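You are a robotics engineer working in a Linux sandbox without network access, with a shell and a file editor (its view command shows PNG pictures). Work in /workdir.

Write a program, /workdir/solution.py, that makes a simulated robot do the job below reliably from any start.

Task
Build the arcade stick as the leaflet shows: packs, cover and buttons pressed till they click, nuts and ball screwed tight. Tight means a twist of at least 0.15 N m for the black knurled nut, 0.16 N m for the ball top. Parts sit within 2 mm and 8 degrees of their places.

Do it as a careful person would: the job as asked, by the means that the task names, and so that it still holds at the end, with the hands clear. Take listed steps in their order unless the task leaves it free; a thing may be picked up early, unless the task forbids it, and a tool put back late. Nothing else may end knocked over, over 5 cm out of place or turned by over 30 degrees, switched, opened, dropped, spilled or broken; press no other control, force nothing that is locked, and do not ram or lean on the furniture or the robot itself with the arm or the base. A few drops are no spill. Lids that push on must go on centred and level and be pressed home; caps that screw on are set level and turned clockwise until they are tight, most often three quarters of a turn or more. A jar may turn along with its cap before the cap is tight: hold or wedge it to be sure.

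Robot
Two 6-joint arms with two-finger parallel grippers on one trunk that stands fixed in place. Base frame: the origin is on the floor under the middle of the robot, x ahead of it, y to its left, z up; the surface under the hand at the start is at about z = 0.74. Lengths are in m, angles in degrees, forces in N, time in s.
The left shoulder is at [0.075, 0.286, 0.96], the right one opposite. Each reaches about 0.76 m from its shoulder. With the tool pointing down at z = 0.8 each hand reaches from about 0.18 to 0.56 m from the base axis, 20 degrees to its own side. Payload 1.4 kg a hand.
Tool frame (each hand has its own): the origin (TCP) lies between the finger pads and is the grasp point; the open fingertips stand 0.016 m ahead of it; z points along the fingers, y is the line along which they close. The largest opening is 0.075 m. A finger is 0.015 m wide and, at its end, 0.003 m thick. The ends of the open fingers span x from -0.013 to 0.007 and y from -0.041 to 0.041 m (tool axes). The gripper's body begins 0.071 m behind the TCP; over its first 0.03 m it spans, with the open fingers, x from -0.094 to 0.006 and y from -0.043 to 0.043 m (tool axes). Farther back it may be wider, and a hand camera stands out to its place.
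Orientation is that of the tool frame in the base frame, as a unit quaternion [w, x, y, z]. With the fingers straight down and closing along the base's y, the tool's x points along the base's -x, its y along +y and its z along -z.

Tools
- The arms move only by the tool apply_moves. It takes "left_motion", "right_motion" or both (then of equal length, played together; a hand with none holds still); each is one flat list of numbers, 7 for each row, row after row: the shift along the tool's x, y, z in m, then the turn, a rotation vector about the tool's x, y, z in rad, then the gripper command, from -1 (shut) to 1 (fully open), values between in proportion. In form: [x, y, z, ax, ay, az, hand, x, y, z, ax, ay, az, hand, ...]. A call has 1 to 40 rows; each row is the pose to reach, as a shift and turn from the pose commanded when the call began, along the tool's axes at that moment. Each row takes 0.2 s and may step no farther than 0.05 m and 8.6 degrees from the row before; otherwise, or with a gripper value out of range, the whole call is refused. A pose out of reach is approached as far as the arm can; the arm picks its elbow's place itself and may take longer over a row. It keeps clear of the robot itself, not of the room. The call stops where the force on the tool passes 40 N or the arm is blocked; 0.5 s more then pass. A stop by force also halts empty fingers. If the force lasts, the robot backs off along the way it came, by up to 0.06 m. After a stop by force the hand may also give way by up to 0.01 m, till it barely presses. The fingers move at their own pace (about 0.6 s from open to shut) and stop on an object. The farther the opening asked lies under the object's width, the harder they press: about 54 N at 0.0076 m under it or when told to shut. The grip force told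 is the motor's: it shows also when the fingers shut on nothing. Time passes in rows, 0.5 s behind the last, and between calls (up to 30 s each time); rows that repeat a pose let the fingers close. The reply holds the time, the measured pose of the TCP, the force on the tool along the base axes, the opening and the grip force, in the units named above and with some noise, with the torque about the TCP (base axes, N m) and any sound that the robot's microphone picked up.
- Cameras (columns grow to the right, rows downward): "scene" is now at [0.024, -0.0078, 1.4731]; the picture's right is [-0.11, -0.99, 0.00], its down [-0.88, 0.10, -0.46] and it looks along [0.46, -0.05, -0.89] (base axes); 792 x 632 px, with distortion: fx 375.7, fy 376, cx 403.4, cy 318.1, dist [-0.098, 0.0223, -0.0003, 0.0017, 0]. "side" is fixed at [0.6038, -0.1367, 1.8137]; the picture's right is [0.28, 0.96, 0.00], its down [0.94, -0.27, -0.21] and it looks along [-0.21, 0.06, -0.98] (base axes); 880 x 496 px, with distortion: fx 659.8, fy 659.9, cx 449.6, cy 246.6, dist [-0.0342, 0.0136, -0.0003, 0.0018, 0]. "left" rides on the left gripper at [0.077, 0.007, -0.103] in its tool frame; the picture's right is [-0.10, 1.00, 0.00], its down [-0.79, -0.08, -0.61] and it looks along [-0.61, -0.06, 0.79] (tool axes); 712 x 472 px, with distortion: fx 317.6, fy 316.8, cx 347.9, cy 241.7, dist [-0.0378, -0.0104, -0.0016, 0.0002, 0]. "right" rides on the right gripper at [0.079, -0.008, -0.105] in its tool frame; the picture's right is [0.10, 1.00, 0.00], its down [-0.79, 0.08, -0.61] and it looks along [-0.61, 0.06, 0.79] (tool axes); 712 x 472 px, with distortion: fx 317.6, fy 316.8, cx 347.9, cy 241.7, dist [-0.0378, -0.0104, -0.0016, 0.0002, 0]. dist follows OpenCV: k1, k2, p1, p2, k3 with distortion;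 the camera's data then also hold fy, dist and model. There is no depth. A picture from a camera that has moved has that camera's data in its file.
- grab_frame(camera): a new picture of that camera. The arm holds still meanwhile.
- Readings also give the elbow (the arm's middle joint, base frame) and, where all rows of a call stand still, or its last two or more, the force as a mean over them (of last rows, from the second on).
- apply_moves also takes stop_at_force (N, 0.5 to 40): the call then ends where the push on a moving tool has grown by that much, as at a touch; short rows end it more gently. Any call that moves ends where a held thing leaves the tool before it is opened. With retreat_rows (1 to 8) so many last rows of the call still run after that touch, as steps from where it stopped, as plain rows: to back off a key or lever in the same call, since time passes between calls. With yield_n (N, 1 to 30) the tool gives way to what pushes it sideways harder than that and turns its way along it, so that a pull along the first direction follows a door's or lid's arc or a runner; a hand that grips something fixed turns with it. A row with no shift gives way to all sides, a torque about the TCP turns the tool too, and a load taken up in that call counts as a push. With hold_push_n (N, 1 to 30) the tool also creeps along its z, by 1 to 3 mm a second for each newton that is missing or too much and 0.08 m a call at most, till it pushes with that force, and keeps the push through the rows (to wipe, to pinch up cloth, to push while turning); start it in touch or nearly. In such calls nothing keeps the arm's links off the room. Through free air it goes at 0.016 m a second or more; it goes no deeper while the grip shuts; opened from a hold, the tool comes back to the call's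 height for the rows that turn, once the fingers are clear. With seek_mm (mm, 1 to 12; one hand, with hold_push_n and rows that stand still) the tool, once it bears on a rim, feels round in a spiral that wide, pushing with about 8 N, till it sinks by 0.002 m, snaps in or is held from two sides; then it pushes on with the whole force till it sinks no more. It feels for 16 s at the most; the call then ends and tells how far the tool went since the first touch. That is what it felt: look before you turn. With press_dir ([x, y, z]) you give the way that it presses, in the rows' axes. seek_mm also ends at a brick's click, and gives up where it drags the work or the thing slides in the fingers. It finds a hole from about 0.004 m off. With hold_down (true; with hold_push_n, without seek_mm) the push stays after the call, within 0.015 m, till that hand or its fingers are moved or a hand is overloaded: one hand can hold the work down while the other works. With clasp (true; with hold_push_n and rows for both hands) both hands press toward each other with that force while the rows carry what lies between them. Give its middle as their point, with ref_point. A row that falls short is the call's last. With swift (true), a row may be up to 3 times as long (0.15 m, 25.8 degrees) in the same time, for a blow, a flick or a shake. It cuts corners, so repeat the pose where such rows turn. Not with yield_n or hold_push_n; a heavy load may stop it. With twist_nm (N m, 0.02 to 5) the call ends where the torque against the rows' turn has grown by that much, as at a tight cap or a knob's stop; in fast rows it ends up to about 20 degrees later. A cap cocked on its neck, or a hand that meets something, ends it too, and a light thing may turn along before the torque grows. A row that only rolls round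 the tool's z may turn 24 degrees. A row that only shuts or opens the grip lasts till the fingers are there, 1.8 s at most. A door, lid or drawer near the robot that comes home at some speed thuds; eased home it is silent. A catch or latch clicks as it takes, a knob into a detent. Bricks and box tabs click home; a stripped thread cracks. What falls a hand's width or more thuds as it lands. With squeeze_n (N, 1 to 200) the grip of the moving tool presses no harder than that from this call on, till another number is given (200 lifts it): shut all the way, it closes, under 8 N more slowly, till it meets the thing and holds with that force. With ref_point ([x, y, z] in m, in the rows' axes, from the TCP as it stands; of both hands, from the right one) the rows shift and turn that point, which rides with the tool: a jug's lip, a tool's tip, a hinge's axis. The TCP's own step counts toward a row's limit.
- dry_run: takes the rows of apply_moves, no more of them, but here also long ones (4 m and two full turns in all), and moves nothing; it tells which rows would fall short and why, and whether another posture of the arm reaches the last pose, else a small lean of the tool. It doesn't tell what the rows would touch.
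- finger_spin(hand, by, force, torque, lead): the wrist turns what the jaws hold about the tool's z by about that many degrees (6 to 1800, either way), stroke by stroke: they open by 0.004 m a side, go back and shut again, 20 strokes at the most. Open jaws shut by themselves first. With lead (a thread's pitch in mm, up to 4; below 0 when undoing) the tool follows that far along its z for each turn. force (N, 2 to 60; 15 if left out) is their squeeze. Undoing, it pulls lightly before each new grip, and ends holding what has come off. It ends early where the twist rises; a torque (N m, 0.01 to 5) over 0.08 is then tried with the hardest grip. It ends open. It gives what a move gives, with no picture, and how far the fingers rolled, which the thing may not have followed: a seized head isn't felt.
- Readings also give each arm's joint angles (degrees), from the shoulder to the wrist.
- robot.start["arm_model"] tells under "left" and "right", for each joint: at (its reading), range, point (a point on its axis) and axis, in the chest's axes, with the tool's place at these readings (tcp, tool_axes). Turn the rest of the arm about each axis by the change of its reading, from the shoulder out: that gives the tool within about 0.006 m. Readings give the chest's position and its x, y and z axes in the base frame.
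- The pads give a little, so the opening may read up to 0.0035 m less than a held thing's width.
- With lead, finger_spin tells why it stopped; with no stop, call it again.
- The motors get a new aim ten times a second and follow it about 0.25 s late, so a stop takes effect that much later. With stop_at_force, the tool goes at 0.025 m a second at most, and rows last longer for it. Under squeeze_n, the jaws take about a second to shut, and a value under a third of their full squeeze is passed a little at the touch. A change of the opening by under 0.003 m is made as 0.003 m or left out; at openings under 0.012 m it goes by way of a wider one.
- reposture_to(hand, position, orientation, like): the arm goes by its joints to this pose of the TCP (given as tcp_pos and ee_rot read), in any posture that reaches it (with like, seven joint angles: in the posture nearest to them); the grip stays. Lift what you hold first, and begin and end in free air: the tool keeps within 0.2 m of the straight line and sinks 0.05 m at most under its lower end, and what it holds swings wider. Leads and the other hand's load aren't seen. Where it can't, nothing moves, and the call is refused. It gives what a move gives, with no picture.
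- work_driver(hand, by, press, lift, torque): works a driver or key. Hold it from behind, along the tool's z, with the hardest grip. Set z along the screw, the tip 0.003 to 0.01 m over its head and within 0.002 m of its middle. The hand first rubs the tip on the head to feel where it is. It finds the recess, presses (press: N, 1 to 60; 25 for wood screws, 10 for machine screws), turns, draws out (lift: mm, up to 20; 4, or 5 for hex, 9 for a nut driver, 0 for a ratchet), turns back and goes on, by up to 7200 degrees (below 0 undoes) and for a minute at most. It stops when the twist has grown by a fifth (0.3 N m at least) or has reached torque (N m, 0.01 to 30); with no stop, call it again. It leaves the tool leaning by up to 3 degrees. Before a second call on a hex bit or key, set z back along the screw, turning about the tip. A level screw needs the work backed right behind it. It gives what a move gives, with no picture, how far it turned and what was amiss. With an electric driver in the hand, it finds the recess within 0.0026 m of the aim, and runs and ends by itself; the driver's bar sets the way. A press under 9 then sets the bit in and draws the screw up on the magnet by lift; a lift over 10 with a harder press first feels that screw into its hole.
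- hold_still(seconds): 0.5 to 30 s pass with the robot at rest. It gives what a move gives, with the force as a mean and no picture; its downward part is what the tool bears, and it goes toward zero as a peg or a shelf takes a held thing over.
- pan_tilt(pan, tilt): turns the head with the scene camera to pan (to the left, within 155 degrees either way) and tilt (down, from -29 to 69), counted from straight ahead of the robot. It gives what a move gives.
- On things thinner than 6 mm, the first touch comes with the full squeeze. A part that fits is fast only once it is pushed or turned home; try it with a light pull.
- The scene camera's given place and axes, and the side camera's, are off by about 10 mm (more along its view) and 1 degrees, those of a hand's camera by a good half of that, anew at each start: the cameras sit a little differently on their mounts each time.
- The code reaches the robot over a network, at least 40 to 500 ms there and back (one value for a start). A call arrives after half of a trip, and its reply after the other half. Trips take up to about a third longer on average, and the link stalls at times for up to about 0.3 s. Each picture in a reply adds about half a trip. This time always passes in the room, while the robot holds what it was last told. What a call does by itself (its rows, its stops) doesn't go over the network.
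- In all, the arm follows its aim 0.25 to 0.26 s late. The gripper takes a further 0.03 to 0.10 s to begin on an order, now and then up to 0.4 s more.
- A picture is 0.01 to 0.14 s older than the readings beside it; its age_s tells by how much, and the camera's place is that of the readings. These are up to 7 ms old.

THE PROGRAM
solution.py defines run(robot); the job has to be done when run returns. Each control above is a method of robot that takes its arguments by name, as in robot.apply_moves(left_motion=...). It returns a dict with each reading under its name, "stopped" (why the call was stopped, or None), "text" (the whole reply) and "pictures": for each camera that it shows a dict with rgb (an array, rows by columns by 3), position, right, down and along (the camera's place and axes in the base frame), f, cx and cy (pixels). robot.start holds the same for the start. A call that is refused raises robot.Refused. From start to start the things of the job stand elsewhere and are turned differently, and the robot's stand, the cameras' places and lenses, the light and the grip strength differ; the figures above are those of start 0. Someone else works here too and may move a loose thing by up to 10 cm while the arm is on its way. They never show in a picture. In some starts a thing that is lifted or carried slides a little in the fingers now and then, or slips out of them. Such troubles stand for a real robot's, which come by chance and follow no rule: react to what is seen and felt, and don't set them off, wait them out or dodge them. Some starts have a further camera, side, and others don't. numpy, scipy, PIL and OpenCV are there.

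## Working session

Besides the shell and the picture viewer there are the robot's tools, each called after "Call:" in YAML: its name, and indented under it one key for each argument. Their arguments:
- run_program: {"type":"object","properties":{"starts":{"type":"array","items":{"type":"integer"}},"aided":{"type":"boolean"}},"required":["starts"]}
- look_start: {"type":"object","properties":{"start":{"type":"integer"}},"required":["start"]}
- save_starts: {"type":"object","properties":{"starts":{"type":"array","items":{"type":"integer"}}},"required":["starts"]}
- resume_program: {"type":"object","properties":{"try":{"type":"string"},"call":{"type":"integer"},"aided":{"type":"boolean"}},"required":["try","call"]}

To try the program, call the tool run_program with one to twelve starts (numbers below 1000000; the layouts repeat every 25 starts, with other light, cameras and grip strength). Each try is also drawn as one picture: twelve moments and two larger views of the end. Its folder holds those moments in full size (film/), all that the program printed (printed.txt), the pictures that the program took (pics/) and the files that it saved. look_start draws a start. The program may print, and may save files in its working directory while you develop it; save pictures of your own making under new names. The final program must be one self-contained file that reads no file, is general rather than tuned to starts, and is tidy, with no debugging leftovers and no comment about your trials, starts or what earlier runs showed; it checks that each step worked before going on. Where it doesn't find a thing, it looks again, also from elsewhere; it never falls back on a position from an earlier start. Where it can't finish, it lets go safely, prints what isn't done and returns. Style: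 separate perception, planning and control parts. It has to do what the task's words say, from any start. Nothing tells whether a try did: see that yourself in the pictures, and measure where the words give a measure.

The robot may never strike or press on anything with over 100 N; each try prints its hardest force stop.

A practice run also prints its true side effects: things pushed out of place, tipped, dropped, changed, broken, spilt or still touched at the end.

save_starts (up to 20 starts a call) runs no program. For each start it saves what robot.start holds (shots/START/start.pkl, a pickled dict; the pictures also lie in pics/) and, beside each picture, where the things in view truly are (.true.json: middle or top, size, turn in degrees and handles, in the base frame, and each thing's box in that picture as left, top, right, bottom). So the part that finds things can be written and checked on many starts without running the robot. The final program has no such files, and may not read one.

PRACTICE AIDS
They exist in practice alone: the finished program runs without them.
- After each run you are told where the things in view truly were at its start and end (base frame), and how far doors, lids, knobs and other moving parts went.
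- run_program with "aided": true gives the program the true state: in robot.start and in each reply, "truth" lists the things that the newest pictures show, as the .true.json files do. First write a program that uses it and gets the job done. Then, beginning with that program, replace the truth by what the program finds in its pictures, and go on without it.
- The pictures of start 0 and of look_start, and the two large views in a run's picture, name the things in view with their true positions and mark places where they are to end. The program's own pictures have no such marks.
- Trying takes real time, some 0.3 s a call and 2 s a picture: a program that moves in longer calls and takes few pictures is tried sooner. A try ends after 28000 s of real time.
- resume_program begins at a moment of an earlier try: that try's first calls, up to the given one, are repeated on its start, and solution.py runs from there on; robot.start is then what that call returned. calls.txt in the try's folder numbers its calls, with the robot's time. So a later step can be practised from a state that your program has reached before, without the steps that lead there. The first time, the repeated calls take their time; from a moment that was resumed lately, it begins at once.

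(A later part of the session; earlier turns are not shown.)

Call:
run_program:
  starts: [1010,1035,1060,1085,1110,1135,1023,1048,1073,1098,1123,1148]
  aided: true

```text
start 1010: the program ran to its end; ended at 83 s after 46 calls; force stops 0; side effects: none; picture: runs/024_start1010/film.png
truly, at the start (base frame, m): lever unit middle [0.48, 0.245, 0.782], turned 37.0 degrees; shaft sleeve middle [0.376, 0.138, 0.762], turned 158.0 degrees; dust washer middle [0.335, 0.215, 0.758], turned -90.0 degrees; battery pack middle [0.392, 0.342, 0.755], turned -66.0 degrees; encoder module middle [0.392, 0.207, 0.757], turned 124.0 degrees; bay cover middle [0.24, 0.249, 0.755], turned -107.0 degrees; black knurled nut middle [0.232, -0.072, 0.755], turned -93.0 degrees; black knurled nut middle [0.212, 0.037, 0.749], turned 129.0 degrees; ball top middle [0.367, 0.271, 0.765], turned 0.0 degrees; small white button middle [0.334, -0.318, 0.762], turned -63.0 degrees; small orange button middle [0.48, -0.246, 0.762], turned 166.0 degrees; small white button middle [0.469, -0.387, 0.762], turned -126.0 degrees; large red button middle [0.557, -0.301, 0.756], turned 101.0 degrees; large yellow button middle [0.318, -0.25, 0.762], turned 167.0 degrees; large green button middle [0.413, -0.391, 0.762], turned 103.0 degrees; large blue button middle [0.25, -0.155, 0.762], turned -70.0 degrees
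truly, at the end (base frame, m): lever unit middle [0.48, 0.245, 0.782], turned 37.0 degrees; shaft sleeve middle [0.376, 0.138, 0.762], turned 158.0 degrees; dust washer middle [0.335, 0.215, 0.758], turned -90.0 degrees; battery pack middle [0.392, 0.342, 0.755], turned -66.0 degrees; encoder module middle [0.392, 0.207, 0.757], turned 124.0 degrees; bay cover middle [0.24, 0.249, 0.755], turned -107.0 degrees; black knurled nut middle [0.232, -0.072, 0.755], turned -93.0 degrees; black knurled nut middle [0.212, 0.037, 0.749], turned 129.0 degrees; ball top middle [0.367, 0.271, 0.765], turned 0.0 degrees; small white button middle [0.334, -0.318, 0.762], turned -63.0 degrees; small orange button middle [0.48, -0.246, 0.762], turned 166.0 degrees; small white button middle [0.469, -0.387, 0.762], turned -126.0 degrees; large red button middle [0.557, -0.301, 0.756], turned 101.0 degrees; large yellow button middle [0.318, -0.25, 0.762], turned 167.0 degrees; large green button middle [0.413, -0.391, 0.762], turned 103.0 degrees; large blue button middle [0.25, -0.155, 0.762], turned -70.0 degrees
, pictures = None if kind in self.world.last_places else self.confirmed(kind, seat), self.search_pictures(kind)
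                                                                 ~~~~~~~~~~~~~~^^^^^^^^^^^^
  File "solution.py", line 2419, in confirmed
    self.inspect(part)
    ~~~~~~~~~~~~^^^^^^
  File "solution.py", line 2400, in inspect
    if not self.examine(picture, part):
           ~~~~~~~~~~~~^^^^^^^^^^^^^^^
  File "solution.py", line 2381, in examine
    if not identify(overview, other) and other.support < 0.4:
           ~~~~~~~~^^^^^^^^^^^^^^^^^
  File "solution.py", line 1405, in identify
    drafts = drafts_near(overview, views[0], part)
  File "solution.py", line 1373, in drafts_near
    drafts += [(patch, frame) for frame in frames + [part.frame] * world.may_have_tumbled(kind)]
                                                    ~~~~~~~~~~~~~^~~~~~~~~~~~~~~~~~~~~~~~~~~~~~
TypeError: can't multiply sequence by non-int of type 'numpy.bool'
Traceback (most recent call last):
  File "solution.py", line 2738, in persist
    try: ok=_persist(s,action,*a)
            ~~~~~~~~^^^^^^^^^^^^^
  File "solution.py", line 2678, in persist
    action(*arguments)
    ~~~~~~^^^^^^^^^^^^
  File "solution.py", line 2764, in get
    cap(); b.empty_hands(); b.fetch(step); say('GOT',step.kind.name); truth(step.kind)
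                            ~~~~~~~^^^^^^
  File "solution.py", line 2535, in fetch
    part = self.scout.locate(step.kind, self.world.case @ step.seat)
  File "solution.py", line 2437, in locate
    part, pictures = None if kind in self.world.last_places else self.confirmed(kind, seat), self.search_pictures(kind)
                                                                 ~~~~~~~~~~~~~~^^^^^^^^^^^^
  File "solution.py", line 2419, in confirmed
    self.inspect(part)
    ~~~~~~~~~~~~^^^^^^
  File "solution.py", line 2400, in inspect
    if not self.examine(picture, part):
           ~~~~~~~~~~~~^^^^^^^^^^^^^^^
  File "solution.py", line 2381, in examine
    if not identify(overview, other) and other.support < 0.4:
           ~~~~~~~~^^^^^^^^^^^^^^^^^
  File "solution.py", line 1405, in identify
    drafts = drafts_near(overview, views[0], part)
  File "solution.py", line 1373, in drafts_near
    drafts += [(patch, frame) for frame in frames + [part.frame] * world.may_have_tumbled(kind)]
                                                    ~~~~~~~~~~~~~^~~~~~~~~~~~~~~~~~~~~~~~~~~~~~
TypeError: can't multiply sequence by non-int of type 'numpy.bool'

start 1035: the program ran to its end; ended at 78 s after 44 calls; force stops 0; side effects: none; picture: runs/024_start1035/film.png
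truly, at the start (base frame, m): lever unit middle [0.48, 0.245, 0.782], turned 37.0 degrees; shaft sleeve middle [0.376, 0.138, 0.762], turned 158.0 degrees; dust washer middle [0.335, 0.215, 0.758], turned -90.0 degrees; battery pack middle [0.392, 0.342, 0.755], turned -66.0 degrees; encoder module middle [0.392, 0.207, 0.757], turned 124.0 degrees; bay cover middle [0.24, 0.249, 0.755], turned -107.0 degrees; black knurled nut middle [0.232, -0.072, 0.755], turned -93.0 degrees; black knurled nut middle [0.212, 0.037, 0.749], turned 129.0 degrees; ball top middle [0.367, 0.271, 0.765], turned 0.0 degrees; small white button middle [0.334, -0.318, 0.762], turned -63.0 degrees; small orange button middle [0.48, -0.246, 0.762], turned 166.0 degrees; small white button middle [0.469, -0.387, 0.762], turned -126.0 degrees; large red button middle [0.557, -0.301, 0.756], turned 101.0 degrees; large yellow button middle [0.318, -0.25, 0.762], turned 167.0 degrees; large green button middle [0.413, -0.391, 0.762], turned 103.0 degrees; large blue button middle [0.25, -0.155, 0.762], turned -70.0 degrees
truly, at the end (base frame, m): lever unit middle [0.48, 0.245, 0.782], turned 37.0 degrees; shaft sleeve middle [0.376, 0.138, 0.762], turned 158.0 degrees; dust washer middle [0.335, 0.215, 0.758], turned -90.0 degrees; battery pack middle [0.392, 0.342, 0.755], turned -66.0 degrees; encoder module middle [0.392, 0.207, 0.757], turned 124.0 degrees; bay cover middle [0.24, 0.249, 0.755], turned -107.0 degrees; black knurled nut middle [0.232, -0.072, 0.755], turned -93.0 degrees; black knurled nut middle [0.212, 0.037, 0.749], turned 129.0 degrees; ball top middle [0.367, 0.271, 0.765], turned 0.0 degrees; small white button middle [0.334, -0.318, 0.762], turned -63.0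 degrees; small orange button middle [0.48, -0.246, 0.762], turned 166.0 degrees; small white button middle [0.469, -0.387, 0.762], turned -126.0 degrees; large red button middle [0.557, -0.301, 0.756], turned 101.0 degrees; large yellow button middle [0.318, -0.25, 0.762], turned 167.0 degrees; large green button middle [0.413, -0.391, 0.762], turned 103.0 degrees; large blue button middle [0.25, -0.155, 0.762], turned -70.0 degrees
step.seat)
  File "solution.py", line 2437, in locate
    part, pictures = None if kind in self.world.last_places else self.confirmed(kind, seat), self.search_pictures(kind)
                                                                 ~~~~~~~~~~~~~~^^^^^^^^^^^^
  File "solution.py", line 2419, in confirmed
    self.inspect(part)
    ~~~~~~~~~~~~^^^^^^
  File "solution.py", line 2400, in inspect
    if not self.examine(picture, part):
           ~~~~~~~~~~~~^^^^^^^^^^^^^^^
  File "solution.py", line 2381, in examine
    if not identify(overview, other) and other.support < 0.4:
           ~~~~~~~~^^^^^^^^^^^^^^^^^
  File "solution.py", line 1405, in identify
    drafts = drafts_near(overview, views[0], part)
  File "solution.py", line 1373, in drafts_near
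    drafts += [(patch, frame) for frame in frames + [part.frame] * world.may_have_tumbled(kind)]
                                                    ~~~~~~~~~~~~~^~~~~~~~~~~~~~~~~~~~~~~~~~~~~~
TypeError: can't multiply sequence by non-int of type 'numpy.bool'
Traceback (most recent call last):
  File "solution.py", line 2738, in persist
    try: ok=_persist(s,action,*a)
            ~~~~~~~~^^^^^^^^^^^^^
  File "solution.py", line 2678, in persist
    action(*arguments)
    ~~~~~~^^^^^^^^^^^^
  File "solution.py", line 2764, in get
    cap(); b.empty_hands(); b.fetch(step); say('GOT',step.kind.name); truth(step.kind)
                            ~~~~~~~^^^^^^
  File "solution.py", line 2535, in fetch
    part = self.scout.locate(step.kind, self.world.case @ step.seat)
  File "solution.py", line 2437, in locate
    part, pictures = None if kind in self.world.last_places else self.confirmed(kind, seat), self.search_pictures(kind)
                                                                 ~~~~~~~~~~~~~~^^^^^^^^^^^^
  File "solution.py", line 2419, in confirmed
    self.inspect(part)
    ~~~~~~~~~~~~^^^^^^
  File "solution.py", line 2400, in inspect
    if not self.examine(picture, part):
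           ~~~~~~~~~~~~^^^^^^^^^^^^^^^
  File "solution.py", line 2378, in examine
    there = identify(overview, part)
  File "solution.py", line 1405, in identify
    drafts = drafts_near(overview, views[0], part)
  File "solution.py", line 1373, in drafts_near
    drafts += [(patch, frame) for frame in frames + [part.frame] * world.may_have_tumbled(kind)]
                                                    ~~~~~~~~~~~~~^~~~~~~~~~~~~~~~~~~~~~~~~~~~~~
TypeError: can't multiply sequence by non-int of type 'numpy.bool'

start 1060: the program ran to its end; ended at 84 s after 46 calls; force stops 0; side effects: none; picture: runs/024_start1060/film.png
truly, at the start (base frame, m): lever unit middle [0.48, 0.245, 0.782], turned 37.0 degrees; shaft sleeve middle [0.376, 0.138, 0.762], turned 158.0 degrees; dust washer middle [0.335, 0.215, 0.758], turned -90.0 degrees; battery pack middle [0.392, 0.342, 0.755], turned -66.0 degrees; encoder module middle [0.392, 0.207, 0.757], turned 124.0 degrees; bay cover middle [0.24, 0.249, 0.755], turned -107.0 degrees; black knurled nut middle [0.232, -0.072, 0.755], turned -93.0 degrees; black knurled nut middle [0.212, 0.037, 0.749], turned 129.0 degrees; ball top middle [0.367, 0.271, 0.765], turned 0.0 degrees; small white button middle [0.334, -0.318, 0.762], turned -63.0 degrees; small orange button middle [0.48, -0.246, 0.762], turned 166.0 degrees; small white button middle [0.469, -0.387, 0.762], turned -126.0 degrees; large red button middle [0.557, -0.301, 0.756], turned 101.0 degrees; large yellow button middle [0.318, -0.25, 0.762], turned 167.0 degrees; large green button middle [0.413, -0.391, 0.762], turned 103.0 degrees; large blue button middle [0.25, -0.155, 0.762], turned -70.0 degrees
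truly, at the end (base frame, m): lever unit middle [0.48, 0.245, 0.782], turned 37.0 degrees; shaft sleeve middle [0.376, 0.138, 0.762], turned 158.0 degrees; dust washer middle [0.335, 0.215, 0.758], turned -90.0 degrees; battery pack middle [0.392, 0.342, 0.755], turned -66.0 degrees; encoder module middle [0.392, 0.207, 0.757], turned 124.0 degrees; bay cover middle [0.24, 0.249, 0.755], turned -107.0 degrees; black knurled nut middle [0.232, -0.072, 0.755], turned -93.0 degrees; black knurled nut middle [0.212, 0.037, 0.749], turned 129.0 degrees; ball top middle [0.367, 0.271, 0.765], turned 0.0 degrees; small white button middle [0.334, -0.318, 0.762], turned -63.0 degrees; small orange button middle [0.48, -0.246, 0.762], turned 166.0 degrees; small white button middle [0.469, -0.387, 0.762], turned -126.0 degrees; large red button middle [0.557, -0.301, 0.756], turned 101.0 degrees; large yellow button middle [0.318, -0.25, 0.762], turned 167.0 degrees; large green button middle [0.413, -0.391, 0.762], turned 103.0 degrees; large blue button middle [0.25, -0.155, 0.762], turned -70.0 degrees
, pictures = None if kind in self.world.last_places else self.confirmed(kind, seat), self.search_pictures(kind)
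                                                                 ~~~~~~~~~~~~~~^^^^^^^^^^^^
  File "solution.py", line 2419, in confirmed
    self.inspect(part)
    ~~~~~~~~~~~~^^^^^^
  File "solution.py", line 2400, in inspect
    if not self.examine(picture, part):
           ~~~~~~~~~~~~^^^^^^^^^^^^^^^
  File "solution.py", line 2381, in examine
    if not identify(overview, other) and other.support < 0.4:
           ~~~~~~~~^^^^^^^^^^^^^^^^^
  File "solution.py", line 1405, in identify
    drafts = drafts_near(overview, views[0], part)
  File "solution.py", line 1373, in drafts_near
    drafts += [(patch, frame) for frame in frames + [part.frame] * world.may_have_tumbled(kind)]
                                                    ~~~~~~~~~~~~~^~~~~~~~~~~~~~~~~~~~~~~~~~~~~~
TypeError: can't multiply sequence by non-int of type 'numpy.bool'
Traceback (most recent call last):
  File "solution.py", line 2738, in persist
    try: ok=_persist(s,action,*a)
            ~~~~~~~~^^^^^^^^^^^^^
  File "solution.py", line 2678, in persist
    action(*arguments)
    ~~~~~~^^^^^^^^^^^^
  File "solution.py", line 2764, in get
    cap(); b.empty_hands(); b.fetch(step); say('GOT',step.kind.name); truth(step.kind)
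                            ~~~~~~~^^^^^^
  File "solution.py", line 2535, in fetch
    part = self.scout.locate(step.kind, self.world.case @ step.seat)
  File "solution.py", line 2437, in locate
    part, pictures = None if kind in self.world.last_places else self.confirmed(kind, seat), self.search_pictures(kind)
                                                                 ~~~~~~~~~~~~~~^^^^^^^^^^^^
  File "solution.py", line 2419, in confirmed
    self.inspect(part)
    ~~~~~~~~~~~~^^^^^^
  File "solution.py", line 2400, in inspect
    if not self.examine(picture, part):
           ~~~~~~~~~~~~^^^^^^^^^^^^^^^
  File "solution.py", line 2381, in examine
    if not identify(overview, other) and other.support < 0.4:
           ~~~~~~~~^^^^^^^^^^^^^^^^^
  File "solution.py", line 1405, in identify
    drafts = drafts_near(overview, views[0], part)
  File "solution.py", line 1373, in drafts_near
    drafts += [(patch, frame) for frame in frames + [part.frame] * world.may_have_tumbled(kind)]
                                                    ~~~~~~~~~~~~~^~~~~~~~~~~~~~~~~~~~~~~~~~~~~~
TypeError: can't multiply sequence by non-int of type 'numpy.bool'

start 1085: the program ran to its end; ended at 91 s after 53 calls; force stops 0; side effects: none; picture: runs/024_start1085/film.png
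truly, at the start (base frame, m): lever unit middle [0.48, 0.245, 0.782], turned 37.0 degrees; shaft sleeve middle [0.376, 0.138, 0.762], turned 158.0 degrees; dust washer middle [0.335, 0.215, 0.758], turned -90.0 degrees; battery pack middle [0.392, 0.342, 0.755], turned -66.0 degrees; encoder module middle [0.392, 0.207, 0.757], turned 124.0 degrees; bay cover middle [0.24, 0.249, 0.755], turned -107.0 degrees; black knurled nut middle [0.232, -0.072, 0.755], turned -93.0 degrees; black knurled nut middle [0.212, 0.037, 0.749], turned 129.0 degrees; ball top middle [0.367, 0.271, 0.765], turned 0.0 degrees; small white button middle [0.334, -0.318, 0.762], turned -63.0 degrees; small orange button middle [0.48, -0.246, 0.762], turned 166.0 degrees; small white button middle [0.469, -0.387, 0.762], turned -126.0 degrees; large red button middle [0.557, -0.301, 0.756], turned 101.0 degrees; large yellow button middle [0.318, -0.25, 0.762], turned 167.0 degrees; large green button middle [0.413, -0.391, 0.762], turned 103.0 degrees; large blue button middle [0.25, -0.155, 0.762], turned -70.0 degrees
truly, at the end (base frame, m): lever unit middle [0.48, 0.245, 0.782], turned 37.0 degrees; shaft sleeve middle [0.376, 0.138, 0.762], turned 158.0 degrees; dust washer middle [0.335, 0.215, 0.758], turned -90.0 degrees; battery pack middle [0.392, 0.342, 0.755], turned -66.0 degrees; encoder module middle [0.392, 0.207, 0.757], turned 124.0 degrees; bay cover middle [0.24, 0.249, 0.755], turned -107.0 degrees; black knurled nut middle [0.232, -0.072, 0.755], turned -93.0 degrees; black knurled nut middle [0.212, 0.037, 0.749], turned 129.0 degrees; ball top middle [0.367, 0.271, 0.765], turned 0.0 degrees; small white button middle [0.334, -0.318, 0.762], turned -63.0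 degrees; small orange button middle [0.48, -0.246, 0.762], turned 166.0 degrees; small white button middle [0.469, -0.387, 0.762], turned -126.0 degrees; large red button middle [0.557, -0.301, 0.756], turned 101.0 degrees; large yellow button middle [0.318, -0.25, 0.762], turned 167.0 degrees; large green button middle [0.413, -0.391, 0.762], turned 103.0 degrees; large blue button middle [0.25, -0.155, 0.762], turned -70.0 degrees
 self.confirmed(kind, seat), self.search_pictures(kind)
                                                                 ~~~~~~~~~~~~~~^^^^^^^^^^^^
  File "solution.py", line 2419, in confirmed
    self.inspect(part)
    ~~~~~~~~~~~~^^^^^^
  File "solution.py", line 2400, in inspect
    if not self.examine(picture, part):
           ~~~~~~~~~~~~^^^^^^^^^^^^^^^
  File "solution.py", line 2381, in examine
    if not identify(overview, other) and other.support < 0.4:
           ~~~~~~~~^^^^^^^^^^^^^^^^^
  File "solution.py", line 1405, in identify
    drafts = drafts_near(overview, views[0], part)
  File "solution.py", line 1373, in drafts_near
    drafts += [(patch, frame) for frame in frames + [part.frame] * world.may_have_tumbled(kind)]
                                                    ~~~~~~~~~~~~~^~~~~~~~~~~~~~~~~~~~~~~~~~~~~~
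TypeError: can't multiply sequence by non-int of type 'numpy.bool'
Traceback (most recent call last):
  File "solution.py", line 2738, in persist
    try: ok=_persist(s,action,*a)
            ~~~~~~~~^^^^^^^^^^^^^
  File "solution.py", line 2678, in persist
    action(*arguments)
    ~~~~~~^^^^^^^^^^^^
  File "solution.py", line 2764, in get
    cap(); b.empty_hands(); b.fetch(step); say('GOT',step.kind.name); truth(step.kind)
                            ~~~~~~~^^^^^^
  File "solution.py", line 2537, in fetch
    hand, grasp = self.take(part, route)
                  ~~~~~~~~~^^^^^^^^^^^^^
  File "solution.py", line 2761, in take
    cap(); truth(part.kind); return _take(s,part,route)
                                    ~~~~~^^^^^^^^^^^^^^
  File "solution.py", line 2503, in take
    if not self.scout.is_still_there(hand.look(), part):
           ~~~~~~~~~~~~~~~~~~~~~~~~~^^^^^^^^^^^^^^^^^^^
  File "solution.py", line 2388, in is_still_there
    there = self.examine(picture, part) or any(norm(place - other) < 4 * MM for other in self.world.missed_places)
            ~~~~~~~~~~~~^^^^^^^^^^^^^^^
  File "solution.py", line 2381, in examine
    if not identify(overview, other) and other.support < 0.4:
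           ~~~~~~~~^^^^^^^^^^^^^^^^^
  File "solution.py", line 1405, in identify
    drafts = drafts_near(overview, views[0], part)
  File "solution.py", line 1373, in drafts_near
    drafts += [(patch, frame) for frame in frames + [part.frame] * world.may_have_tumbled(kind)]
                                                    ~~~~~~~~~~~~~^~~~~~~~~~~~~~~~~~~~~~~~~~~~~~
TypeError: can't multiply sequence by non-int of type 'numpy.bool'

start 1110: the program ran to its end; ended at 78 s after 46 calls; force stops 0; side effects: none; picture: runs/024_start1110/film.png
truly, at the start (base frame, m): lever unit middle [0.48, 0.245, 0.782], turned 37.0 degrees; shaft sleeve middle [0.376, 0.138, 0.762], turned 158.0 degrees; dust washer middle [0.335, 0.215, 0.758], turned -90.0 degrees; battery pack middle [0.392, 0.342, 0.755], turned -66.0 degrees; encoder module middle [0.392, 0.207, 0.757], turned 124.0 degrees; bay cover middle [0.24, 0.249, 0.755], turned -107.0 degrees; black knurled nut middle [0.232, -0.072, 0.755], turned -93.0 degrees; black knurled nut middle [0.212, 0.037, 0.749], turned 129.0 degrees; ball top middle [0.367, 0.271, 0.765], turned 0.0 degrees; small white button middle [0.334, -0.318, 0.762], turned -63.0 degrees; small orange button middle [0.48, -0.246, 0.762], turned 166.0 degrees; small white button middle [0.469, -0.387, 0.762], turned -126.0 degrees; large red button middle [0.557, -0.301, 0.756], turned 101.0 degrees; large yellow button middle [0.318, -0.25, 0.762], turned 167.0 degrees; large green button middle [0.413, -0.391, 0.762], turned 103.0 degrees; large blue button middle [0.25, -0.155, 0.762], turned -70.0 degrees
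truly, at the end (base frame, m): lever unit middle [0.48, 0.245, 0.782], turned 37.0 degrees; shaft sleeve middle [0.376, 0.138, 0.762], turned 158.0 degrees; dust washer middle [0.335, 0.215, 0.758], turned -90.0 degrees; battery pack middle [0.392, 0.342, 0.755], turned -66.0 degrees; encoder module middle [0.392, 0.207, 0.757], turned 124.0 degrees; bay cover middle [0.24, 0.249, 0.755], turned -107.0 degrees; black knurled nut middle [0.232, -0.072, 0.755], turned -93.0 degrees; black knurled nut middle [0.212, 0.037, 0.749], turned 129.0 degrees; ball top middle [0.367, 0.271, 0.765], turned 0.0 degrees; small white button middle [0.334, -0.318, 0.762], turned -63.0 degrees; small orange button middle [0.48, -0.246, 0.762], turned 166.0 degrees; small white button middle [0.469, -0.387, 0.762], turned -126.0 degrees; large red button middle [0.557, -0.301, 0.756], turned 101.0 degrees; large yellow button middle [0.318, -0.25, 0.762], turned 167.0 degrees; large green button middle [0.413, -0.391, 0.762], turned 103.0 degrees; large blue button middle [0.25, -0.155, 0.762], turned -70.0 degrees
step.seat)
  File "solution.py", line 2437, in locate
    part, pictures = None if kind in self.world.last_places else self.confirmed(kind, seat), self.search_pictures(kind)
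                                                                 ~~~~~~~~~~~~~~^^^^^^^^^^^^
  File "solution.py", line 2419, in confirmed
    self.inspect(part)
    ~~~~~~~~~~~~^^^^^^
  File "solution.py", line 2400, in inspect
    if not self.examine(picture, part):
           ~~~~~~~~~~~~^^^^^^^^^^^^^^^
  File "solution.py", line 2381, in examine
    if not identify(overview, other) and other.support < 0.4:
           ~~~~~~~~^^^^^^^^^^^^^^^^^
  File "solution.py", line 1405, in identify
    drafts = drafts_near(overview, views[0], part)
  File "solution.py", line 1373, in drafts_near
    drafts += [(patch, frame) for frame in frames + [part.frame] * world.may_have_tumbled(kind)]
                                                    ~~~~~~~~~~~~~^~~~~~~~~~~~~~~~~~~~~~~~~~~~~~
TypeError: can't multiply sequence by non-int of type 'numpy.bool'
Traceback (most recent call last):
  File "solution.py", line 2738, in persist
    try: ok=_persist(s,action,*a)
            ~~~~~~~~^^^^^^^^^^^^^
  File "solution.py", line 2678, in persist
    action(*arguments)
    ~~~~~~^^^^^^^^^^^^
  File "solution.py", line 2764, in get
    cap(); b.empty_hands(); b.fetch(step); say('GOT',step.kind.name); truth(step.kind)
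                            ~~~~~~~^^^^^^
  File "solution.py", line 2535, in fetch
    part = self.scout.locate(step.kind, self.world.case @ step.seat)
  File "solution.py", line 2437, in locate
    part, pictures = None if kind in self.world.last_places else self.confirmed(kind, seat), self.search_pictures(kind)
                                                                 ~~~~~~~~~~~~~~^^^^^^^^^^^^
  File "solution.py", line 2419, in confirmed
    self.inspect(part)
    ~~~~~~~~~~~~^^^^^^
  File "solution.py", line 2400, in inspect
    if not self.examine(picture, part):
           ~~~~~~~~~~~~^^^^^^^^^^^^^^^
  File "solution.py", line 2378, in examine
    there = identify(overview, part)
  File "solution.py", line 1405, in identify
    drafts = drafts_near(overview, views[0], part)
  File "solution.py", line 1373, in drafts_near
    drafts += [(patch, frame) for frame in frames + [part.frame] * world.may_have_tumbled(kind)]
                                                    ~~~~~~~~~~~~~^~~~~~~~~~~~~~~~~~~~~~~~~~~~~~
TypeError: can't multiply sequence by non-int of type 'numpy.bool'

start 1135: the program ran to its end; ended at 96 s after 53 calls; force stops 0; side effects: none; picture: runs/024_start1135/film.png
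truly, at the start (base frame, m): lever unit middle [0.48, 0.245, 0.782], turned 37.0 degrees; shaft sleeve middle [0.376, 0.138, 0.762], turned 158.0 degrees; dust washer middle [0.335, 0.215, 0.758], turned -90.0 degrees; battery pack middle [0.392, 0.342, 0.755], turned -66.0 degrees; encoder module middle [0.392, 0.207, 0.757], turned 124.0 degrees; bay cover middle [0.24, 0.249, 0.755], turned -107.0 degrees; black knurled nut middle [0.232, -0.072, 0.755], turned -93.0 degrees; black knurled nut middle [0.212, 0.037, 0.749], turned 129.0 degrees; ball top middle [0.367, 0.271, 0.765], turned 0.0 degrees; small white button middle [0.334, -0.318, 0.762], turned -63.0 degrees; small orange button middle [0.48, -0.246, 0.762], turned 166.0 degrees; small white button middle [0.469, -0.387, 0.762], turned -126.0 degrees; large red button middle [0.557, -0.301, 0.756], turned 101.0 degrees; large yellow button middle [0.318, -0.25, 0.762], turned 167.0 degrees; large green button middle [0.413, -0.391, 0.762], turned 103.0 degrees; large blue button middle [0.25, -0.155, 0.762], turned -70.0 degrees
truly, at the end (base frame, m): lever unit middle [0.48, 0.245, 0.782], turned 37.0 degrees; shaft sleeve middle [0.376, 0.138, 0.762], turned 158.0 degrees; dust washer middle [0.335, 0.215, 0.758], turned -90.0 degrees; battery pack middle [0.392, 0.342, 0.755], turned -66.0 degrees; encoder module middle [0.392, 0.207, 0.757], turned 124.0 degrees; bay cover middle [0.24, 0.249, 0.755], turned -107.0 degrees; black knurled nut middle [0.232, -0.072, 0.755], turned -93.0 degrees; black knurled nut middle [0.212, 0.037, 0.749], turned 129.0 degrees; ball top middle [0.367, 0.271, 0.765], turned 0.0 degrees; small white button middle [0.334, -0.318, 0.762], turned -63.0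 degrees; small orange button middle [0.48, -0.246, 0.762], turned 166.0 degrees; small white button middle [0.469, -0.387, 0.762], turned -126.0 degrees; large red button middle [0.557, -0.301, 0.756], turned 101.0 degrees; large yellow button middle [0.318, -0.25, 0.762], turned 167.0 degrees; large green button middle [0.413, -0.391, 0.762], turned 103.0 degrees; large blue button middle [0.25, -0.155, 0.762], turned -70.0 degrees
e)
                                    ~~~~~^^^^^^^^^^^^^^
  File "solution.py", line 2503, in take
    if not self.scout.is_still_there(hand.look(), part):
           ~~~~~~~~~~~~~~~~~~~~~~~~~^^^^^^^^^^^^^^^^^^^
  File "solution.py", line 2388, in is_still_there
    there = self.examine(picture, part) or any(norm(place - other) < 4 * MM for other in self.world.missed_places)
            ~~~~~~~~~~~~^^^^^^^^^^^^^^^
  File "solution.py", line 2381, in examine
    if not identify(overview, other) and other.support < 0.4:
           ~~~~~~~~^^^^^^^^^^^^^^^^^
  File "solution.py", line 1405, in identify
    drafts = drafts_near(overview, views[0], part)
  File "solution.py", line 1373, in drafts_near
    drafts += [(patch, frame) for frame in frames + [part.frame] * world.may_have_tumbled(kind)]
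                                                    ~~~~~~~~~~~~~^~~~~~~~~~~~~~~~~~~~~~~~~~~~~~
TypeError: can't multiply sequence by non-int of type 'numpy.bool'
Traceback (most recent call last):
  File "solution.py", line 2738, in persist
    try: ok=_persist(s,action,*a)
            ~~~~~~~~^^^^^^^^^^^^^
  File "solution.py", line 2678, in persist
    action(*arguments)
    ~~~~~~^^^^^^^^^^^^
  File "solution.py", line 2764, in get
    cap(); b.empty_hands(); b.fetch(step); say('GOT',step.kind.name); truth(step.kind)
                            ~~~~~~~^^^^^^
  File "solution.py", line 2535, in fetch
    part = self.scout.locate(step.kind, self.world.case @ step.seat)
  File "solution.py", line 2437, in locate
    part, pictures = None if kind in self.world.last_places else self.confirmed(kind, seat), self.search_pictures(kind)
                                                                 ~~~~~~~~~~~~~~^^^^^^^^^^^^
  File "solution.py", line 2419, in confirmed
    self.inspect(part)
    ~~~~~~~~~~~~^^^^^^
  File "solution.py", line 2400, in inspect
    if not self.examine(picture, part):
           ~~~~~~~~~~~~^^^^^^^^^^^^^^^
  File "solution.py", line 2381, in examine
    if not identify(overview, other) and other.support < 0.4:
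           ~~~~~~~~^^^^^^^^^^^^^^^^^
  File "solution.py", line 1405, in identify
    drafts = drafts_near(overview, views[0], part)
  File "solution.py", line 1373, in drafts_near
    drafts += [(patch, frame) for frame in frames + [part.frame] * world.may_have_tumbled(kind)]
                                                    ~~~~~~~~~~~~~^~~~~~~~~~~~~~~~~~~~~~~~~~~~~~
TypeError: can't multiply sequence by non-int of type 'numpy.bool'

start 1023: the program ran to its end; ended at 78 s after 44 calls; force stops 0; side effects: none; picture: runs/024_start1023/film.png
truly, at the start (base frame, m): lever unit middle [0.445, 0.325, 0.782], turned -90.0 degrees; shaft sleeve middle [0.454, 0.499, 0.746], turned 178.0 degrees; dust washer middle [0.335, 0.365, 0.758], turned -90.0 degrees; battery pack middle [0.485, 0.397, 0.757], turned -38.0 degrees; encoder module middle [0.397, 0.42, 0.757], turned -90.0 degrees; bay cover middle [0.27, 0.39, 0.755], turned -90.0 degrees; black knurled nut middle [0.26, 0.17, 0.755], turned -90.0 degrees; black knurled nut middle [0.217, 0.202, 0.75], turned -48.0 degrees; ball top middle [0.242, 0.276, 0.765], turned -136.0 degrees; small white button middle [0.325, -0.089, 0.762], turned 165.0 degrees; small orange button middle [0.521, -0.231, 0.762], turned 14.0 degrees; small white button middle [0.265, 0.125, 0.762], turned -174.0 degrees; large red button middle [0.357, -0.141, 0.762], turned 17.0 degrees; large yellow button middle [0.328, -0.196, 0.762], turned -110.0 degrees; large green button middle [0.265, 0.066, 0.762], turned -106.0 degrees; large blue button middle [0.26, -0.103, 0.762], turned -5.0 degrees
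truly, at the end (base frame, m): lever unit middle [0.445, 0.325, 0.782], turned -90.0 degrees; shaft sleeve middle [0.454, 0.499, 0.746], turned 178.0 degrees; dust washer middle [0.335, 0.365, 0.758], turned -90.0 degrees; battery pack middle [0.485, 0.397, 0.757], turned -38.0 degrees; encoder module middle [0.397, 0.42, 0.757], turned -90.0 degrees; bay cover middle [0.27, 0.39, 0.755], turned -90.0 degrees; black knurled nut middle [0.26, 0.17, 0.755], turned -90.0 degrees; black knurled nut middle [0.217, 0.202, 0.75], turned -48.0 degrees; ball top middle [0.242, 0.276, 0.765], turned -136.0 degrees; small white button middle [0.325, -0.089, 0.762], turned 165.0 degrees; small orange button middle [0.521, -0.231, 0.762], turned 14.0 degrees; small white button middle [0.265, 0.125, 0.762], turned -174.0 degrees; large red button middle [0.357, -0.141, 0.762], turned 17.0 degrees; large yellow button middle [0.328, -0.196, 0.762], turned -110.0 degrees; large green button middle [0.265, 0.066, 0.762], turned -106.0 degrees; large blue button middle [0.26, -0.103, 0.762], turned -5.0 degrees
, pictures = None if kind in self.world.last_places else self.confirmed(kind, seat), self.search_pictures(kind)
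                                                                 ~~~~~~~~~~~~~~^^^^^^^^^^^^
  File "solution.py", line 2419, in confirmed
    self.inspect(part)
    ~~~~~~~~~~~~^^^^^^
  File "solution.py", line 2400, in inspect
    if not self.examine(picture, part):
           ~~~~~~~~~~~~^^^^^^^^^^^^^^^
  File "solution.py", line 2381, in examine
    if not identify(overview, other) and other.support < 0.4:
           ~~~~~~~~^^^^^^^^^^^^^^^^^
  File "solution.py", line 1405, in identify
    drafts = drafts_near(overview, views[0], part)
  File "solution.py", line 1373, in drafts_near
    drafts += [(patch, frame) for frame in frames + [part.frame] * world.may_have_tumbled(kind)]
                                                    ~~~~~~~~~~~~~^~~~~~~~~~~~~~~~~~~~~~~~~~~~~~
TypeError: can't multiply sequence by non-int of type 'numpy.bool'
Traceback (most recent call last):
  File "solution.py", line 2738, in persist
    try: ok=_persist(s,action,*a)
            ~~~~~~~~^^^^^^^^^^^^^
  File "solution.py", line 2678, in persist
    action(*arguments)
    ~~~~~~^^^^^^^^^^^^
  File "solution.py", line 2764, in get
    cap(); b.empty_hands(); b.fetch(step); say('GOT',step.kind.name); truth(step.kind)
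                            ~~~~~~~^^^^^^
  File "solution.py", line 2535, in fetch
    part = self.scout.locate(step.kind, self.world.case @ step.seat)
  File "solution.py", line 2437, in locate
    part, pictures = None if kind in self.world.last_places else self.confirmed(kind, seat), self.search_pictures(kind)
                                                                 ~~~~~~~~~~~~~~^^^^^^^^^^^^
  File "solution.py", line 2419, in confirmed
    self.inspect(part)
    ~~~~~~~~~~~~^^^^^^
  File "solution.py", line 2400, in inspect
    if not self.examine(picture, part):
           ~~~~~~~~~~~~^^^^^^^^^^^^^^^
  File "solution.py", line 2381, in examine
    if not identify(overview, other) and other.support < 0.4:
           ~~~~~~~~^^^^^^^^^^^^^^^^^
  File "solution.py", line 1405, in identify
    drafts = drafts_near(overview, views[0], part)
  File "solution.py", line 1373, in drafts_near
    drafts += [(patch, frame) for frame in frames + [part.frame] * world.may_have_tumbled(kind)]
                                                    ~~~~~~~~~~~~~^~~~~~~~~~~~~~~~~~~~~~~~~~~~~~
TypeError: can't multiply sequence by non-int of type 'numpy.bool'

start 1048: the program ran to its end; ended at 80 s after 44 calls; force stops 0; side effects: none; picture: runs/024_start1048/film.png
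truly, at the start (base frame, m): lever unit middle [0.445, 0.325, 0.782], turned -90.0 degrees; shaft sleeve middle [0.454, 0.499, 0.746], turned 178.0 degrees; dust washer middle [0.335, 0.365, 0.758], turned -90.0 degrees; battery pack middle [0.485, 0.397, 0.757], turned -38.0 degrees; encoder module middle [0.397, 0.42, 0.757], turned -90.0 degrees; bay cover middle [0.27, 0.39, 0.755], turned -90.0 degrees; black knurled nut middle [0.26, 0.17, 0.755], turned -90.0 degrees; black knurled nut middle [0.217, 0.202, 0.75], turned -48.0 degrees; ball top middle [0.242, 0.276, 0.765], turned -136.0 degrees; small white button middle [0.325, -0.089, 0.762], turned 165.0 degrees; small orange button middle [0.521, -0.231, 0.762], turned 14.0 degrees; small white button middle [0.265, 0.125, 0.762], turned -174.0 degrees; large red button middle [0.357, -0.141, 0.762], turned 17.0 degrees; large yellow button middle [0.328, -0.196, 0.762], turned -110.0 degrees; large green button middle [0.265, 0.066, 0.762], turned -106.0 degrees; large blue button middle [0.26, -0.103, 0.762], turned -5.0 degrees
truly, at the end (base frame, m): lever unit middle [0.445, 0.325, 0.782], turned -90.0 degrees; shaft sleeve middle [0.454, 0.499, 0.746], turned 178.0 degrees; dust washer middle [0.335, 0.365, 0.758], turned -90.0 degrees; battery pack middle [0.485, 0.397, 0.757], turned -38.0 degrees; encoder module middle [0.397, 0.42, 0.757], turned -90.0 degrees; bay cover middle [0.27, 0.39, 0.755], turned -90.0 degrees; black knurled nut middle [0.26, 0.17, 0.755], turned -90.0 degrees; black knurled nut middle [0.217, 0.202, 0.75], turned -48.0 degrees; ball top middle [0.242, 0.276, 0.765], turned -136.0 degrees; small white button middle [0.325, -0.089, 0.762], turned 165.0 degrees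; small orange button middle [0.521, -0.231, 0.762], turned 14.0 degrees; small white button middle [0.265, 0.125, 0.762], turned -174.0 degrees; large red button middle [0.357, -0.141, 0.762], turned 17.0 degrees; large yellow button middle [0.328, -0.196, 0.762], turned -110.0 degrees; large green button middle [0.265, 0.066, 0.762], turned -106.0 degrees; large blue button middle [0.26, -0.103, 0.762], turned -5.0 degrees
step.seat)
  File "solution.py", line 2437, in locate
    part, pictures = None if kind in self.world.last_places else self.confirmed(kind, seat), self.search_pictures(kind)
                                                                 ~~~~~~~~~~~~~~^^^^^^^^^^^^
  File "solution.py", line 2419, in confirmed
    self.inspect(part)
    ~~~~~~~~~~~~^^^^^^
  File "solution.py", line 2400, in inspect
    if not self.examine(picture, part):
           ~~~~~~~~~~~~^^^^^^^^^^^^^^^
  File "solution.py", line 2381, in examine
    if not identify(overview, other) and other.support < 0.4:
           ~~~~~~~~^^^^^^^^^^^^^^^^^
  File "solution.py", line 1405, in identify
    drafts = drafts_near(overview, views[0], part)
  File "solution.py", line 1373, in drafts_near
    drafts += [(patch, frame) for frame in frames + [part.frame] * world.may_have_tumbled(kind)]
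                                                    ~~~~~~~~~~~~~^~~~~~~~~~~~~~~~~~~~~~~~~~~~~~
TypeError: can't multiply sequence by non-int of type 'numpy.bool'
Traceback (most recent call last):
  File "solution.py", line 2738, in persist
    try: ok=_persist(s,action,*a)
            ~~~~~~~~^^^^^^^^^^^^^
  File "solution.py", line 2678, in persist
    action(*arguments)
    ~~~~~~^^^^^^^^^^^^
  File "solution.py", line 2764, in get
    cap(); b.empty_hands(); b.fetch(step); say('GOT',step.kind.name); truth(step.kind)
                            ~~~~~~~^^^^^^
  File "solution.py", line 2535, in fetch
    part = self.scout.locate(step.kind, self.world.case @ step.seat)
  File "solution.py", line 2437, in locate
    part, pictures = None if kind in self.world.last_places else self.confirmed(kind, seat), self.search_pictures(kind)
                                                                 ~~~~~~~~~~~~~~^^^^^^^^^^^^
  File "solution.py", line 2419, in confirmed
    self.inspect(part)
    ~~~~~~~~~~~~^^^^^^
  File "solution.py", line 2400, in inspect
    if not self.examine(picture, part):
           ~~~~~~~~~~~~^^^^^^^^^^^^^^^
  File "solution.py", line 2378, in examine
    there = identify(overview, part)
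  File "solution.py", line 1405, in identify
    drafts = drafts_near(overview, views[0], part)
  File "solution.py", line 1373, in drafts_near
    drafts += [(patch, frame) for frame in frames + [part.frame] * world.may_have_tumbled(kind)]
                                                    ~~~~~~~~~~~~~^~~~~~~~~~~~~~~~~~~~~~~~~~~~~~
TypeError: can't multiply sequence by non-int of type 'numpy.bool'

start 1073: the program ran to its end; ended at 70 s after 44 calls; force stops 0; side effects: none; picture: runs/024_start1073/film.png
truly, at the start (base frame, m): lever unit middle [0.445, 0.325, 0.782], turned -90.0 degrees; shaft sleeve middle [0.454, 0.499, 0.746], turned 178.0 degrees; dust washer middle [0.335, 0.365, 0.758], turned -90.0 degrees; battery pack middle [0.485, 0.397, 0.757], turned -38.0 degrees; encoder module middle [0.397, 0.42, 0.757], turned -90.0 degrees; bay cover middle [0.27, 0.39, 0.755], turned -90.0 degrees; black knurled nut middle [0.26, 0.17, 0.755], turned -90.0 degrees; black knurled nut middle [0.217, 0.202, 0.75], turned -48.0 degrees; ball top middle [0.242, 0.276, 0.765], turned -136.0 degrees; small white button middle [0.325, -0.089, 0.762], turned 165.0 degrees; small orange button middle [0.521, -0.231, 0.762], turned 14.0 degrees; small white button middle [0.265, 0.125, 0.762], turned -174.0 degrees; large red button middle [0.357, -0.141, 0.762], turned 17.0 degrees; large yellow button middle [0.328, -0.196, 0.762], turned -110.0 degrees; large green button middle [0.265, 0.066, 0.762], turned -106.0 degrees; large blue button middle [0.26, -0.103, 0.762], turned -5.0 degrees
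truly, at the end (base frame, m): lever unit middle [0.445, 0.325, 0.782], turned -90.0 degrees; shaft sleeve middle [0.454, 0.499, 0.746], turned 178.0 degrees; dust washer middle [0.335, 0.365, 0.758], turned -90.0 degrees; battery pack middle [0.485, 0.397, 0.757], turned -38.0 degrees; encoder module middle [0.397, 0.42, 0.757], turned -90.0 degrees; bay cover middle [0.27, 0.39, 0.755], turned -90.0 degrees; black knurled nut middle [0.26, 0.17, 0.755], turned -90.0 degrees; black knurled nut middle [0.217, 0.202, 0.75], turned -48.0 degrees; ball top middle [0.242, 0.276, 0.765], turned -136.0 degrees; small white button middle [0.325, -0.089, 0.762], turned 165.0 degrees; small orange button middle [0.521, -0.231, 0.762], turned 14.0 degrees; small white button middle [0.265, 0.125, 0.762], turned -174.0 degrees; large red button middle [0.357, -0.141, 0.762], turned 17.0 degrees; large yellow button middle [0.328, -0.196, 0.762], turned -110.0 degrees; large green button middle [0.265, 0.066, 0.762], turned -106.0 degrees; large blue button middle [0.26, -0.103, 0.762], turned -5.0 degrees
, pictures = None if kind in self.world.last_places else self.confirmed(kind, seat), self.search_pictures(kind)
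                                                                 ~~~~~~~~~~~~~~^^^^^^^^^^^^
  File "solution.py", line 2419, in confirmed
    self.inspect(part)
    ~~~~~~~~~~~~^^^^^^
  File "solution.py", line 2400, in inspect
    if not self.examine(picture, part):
           ~~~~~~~~~~~~^^^^^^^^^^^^^^^
  File "solution.py", line 2381, in examine
    if not identify(overview, other) and other.support < 0.4:
           ~~~~~~~~^^^^^^^^^^^^^^^^^
  File "solution.py", line 1405, in identify
    drafts = drafts_near(overview, views[0], part)
  File "solution.py", line 1373, in drafts_near
    drafts += [(patch, frame) for frame in frames + [part.frame] * world.may_have_tumbled(kind)]
                                                    ~~~~~~~~~~~~~^~~~~~~~~~~~~~~~~~~~~~~~~~~~~~
TypeError: can't multiply sequence by non-int of type 'numpy.bool'
Traceback (most recent call last):
  File "solution.py", line 2738, in persist
    try: ok=_persist(s,action,*a)
            ~~~~~~~~^^^^^^^^^^^^^
  File "solution.py", line 2678, in persist
    action(*arguments)
    ~~~~~~^^^^^^^^^^^^
  File "solution.py", line 2764, in get
    cap(); b.empty_hands(); b.fetch(step); say('GOT',step.kind.name); truth(step.kind)
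                            ~~~~~~~^^^^^^
  File "solution.py", line 2535, in fetch
    part = self.scout.locate(step.kind, self.world.case @ step.seat)
  File "solution.py", line 2437, in locate
    part, pictures = None if kind in self.world.last_places else self.confirmed(kind, seat), self.search_pictures(kind)
                                                                 ~~~~~~~~~~~~~~^^^^^^^^^^^^
  File "solution.py", line 2419, in confirmed
    self.inspect(part)
    ~~~~~~~~~~~~^^^^^^
  File "solution.py", line 2400, in inspect
    if not self.examine(picture, part):
           ~~~~~~~~~~~~^^^^^^^^^^^^^^^
  File "solution.py", line 2381, in examine
    if not identify(overview, other) and other.support < 0.4:
           ~~~~~~~~^^^^^^^^^^^^^^^^^
  File "solution.py", line 1405, in identify
    drafts = drafts_near(overview, views[0], part)
  File "solution.py", line 1373, in drafts_near
    drafts += [(patch, frame) for frame in frames + [part.frame] * world.may_have_tumbled(kind)]
                                                    ~~~~~~~~~~~~~^~~~~~~~~~~~~~~~~~~~~~~~~~~~~~
TypeError: can't multiply sequence by non-int of type 'numpy.bool'

start 1098: the program ran to its end; ended at 83 s after 44 calls; force stops 0; side effects: none; picture: runs/024_start1098/film.png
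truly, at the start (base frame, m): lever unit middle [0.445, 0.325, 0.782], turned -90.0 degrees; shaft sleeve middle [0.454, 0.499, 0.746], turned 178.0 degrees; dust washer middle [0.335, 0.365, 0.758], turned -90.0 degrees; battery pack middle [0.485, 0.397, 0.757], turned -38.0 degrees; encoder module middle [0.397, 0.42, 0.757], turned -90.0 degrees; bay cover middle [0.27, 0.39, 0.755], turned -90.0 degrees; black knurled nut middle [0.26, 0.17, 0.755], turned -90.0 degrees; black knurled nut middle [0.217, 0.202, 0.75], turned -48.0 degrees; ball top middle [0.242, 0.276, 0.765], turned -136.0 degrees; small white button middle [0.325, -0.089, 0.762], turned 165.0 degrees; small orange button middle [0.521, -0.231, 0.762], turned 14.0 degrees; small white button middle [0.265, 0.125, 0.762], turned -174.0 degrees; large red button middle [0.357, -0.141, 0.762], turned 17.0 degrees; large yellow button middle [0.328, -0.196, 0.762], turned -110.0 degrees; large green button middle [0.265, 0.066, 0.762], turned -106.0 degrees; large blue button middle [0.26, -0.103, 0.762], turned -5.0 degrees
truly, at the end (base frame, m): lever unit middle [0.445, 0.325, 0.782], turned -90.0 degrees; shaft sleeve middle [0.454, 0.499, 0.746], turned 178.0 degrees; dust washer middle [0.335, 0.365, 0.758], turned -90.0 degrees; battery pack middle [0.485, 0.397, 0.757], turned -38.0 degrees; encoder module middle [0.397, 0.42, 0.757], turned -90.0 degrees; bay cover middle [0.27, 0.39, 0.755], turned -90.0 degrees; black knurled nut middle [0.26, 0.17, 0.755], turned -90.0 degrees; black knurled nut middle [0.217, 0.202, 0.75], turned -48.0 degrees; ball top middle [0.242, 0.276, 0.765], turned -136.0 degrees; small white button middle [0.325, -0.089, 0.762], turned 165.0 degrees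; small orange button middle [0.521, -0.231, 0.762], turned 14.0 degrees; small white button middle [0.265, 0.125, 0.762], turned -174.0 degrees; large red button middle [0.357, -0.141, 0.762], turned 17.0 degrees; large yellow button middle [0.328, -0.196, 0.762], turned -110.0 degrees; large green button middle [0.265, 0.066, 0.762], turned -106.0 degrees; large blue button middle [0.26, -0.103, 0.762], turned -5.0 degrees
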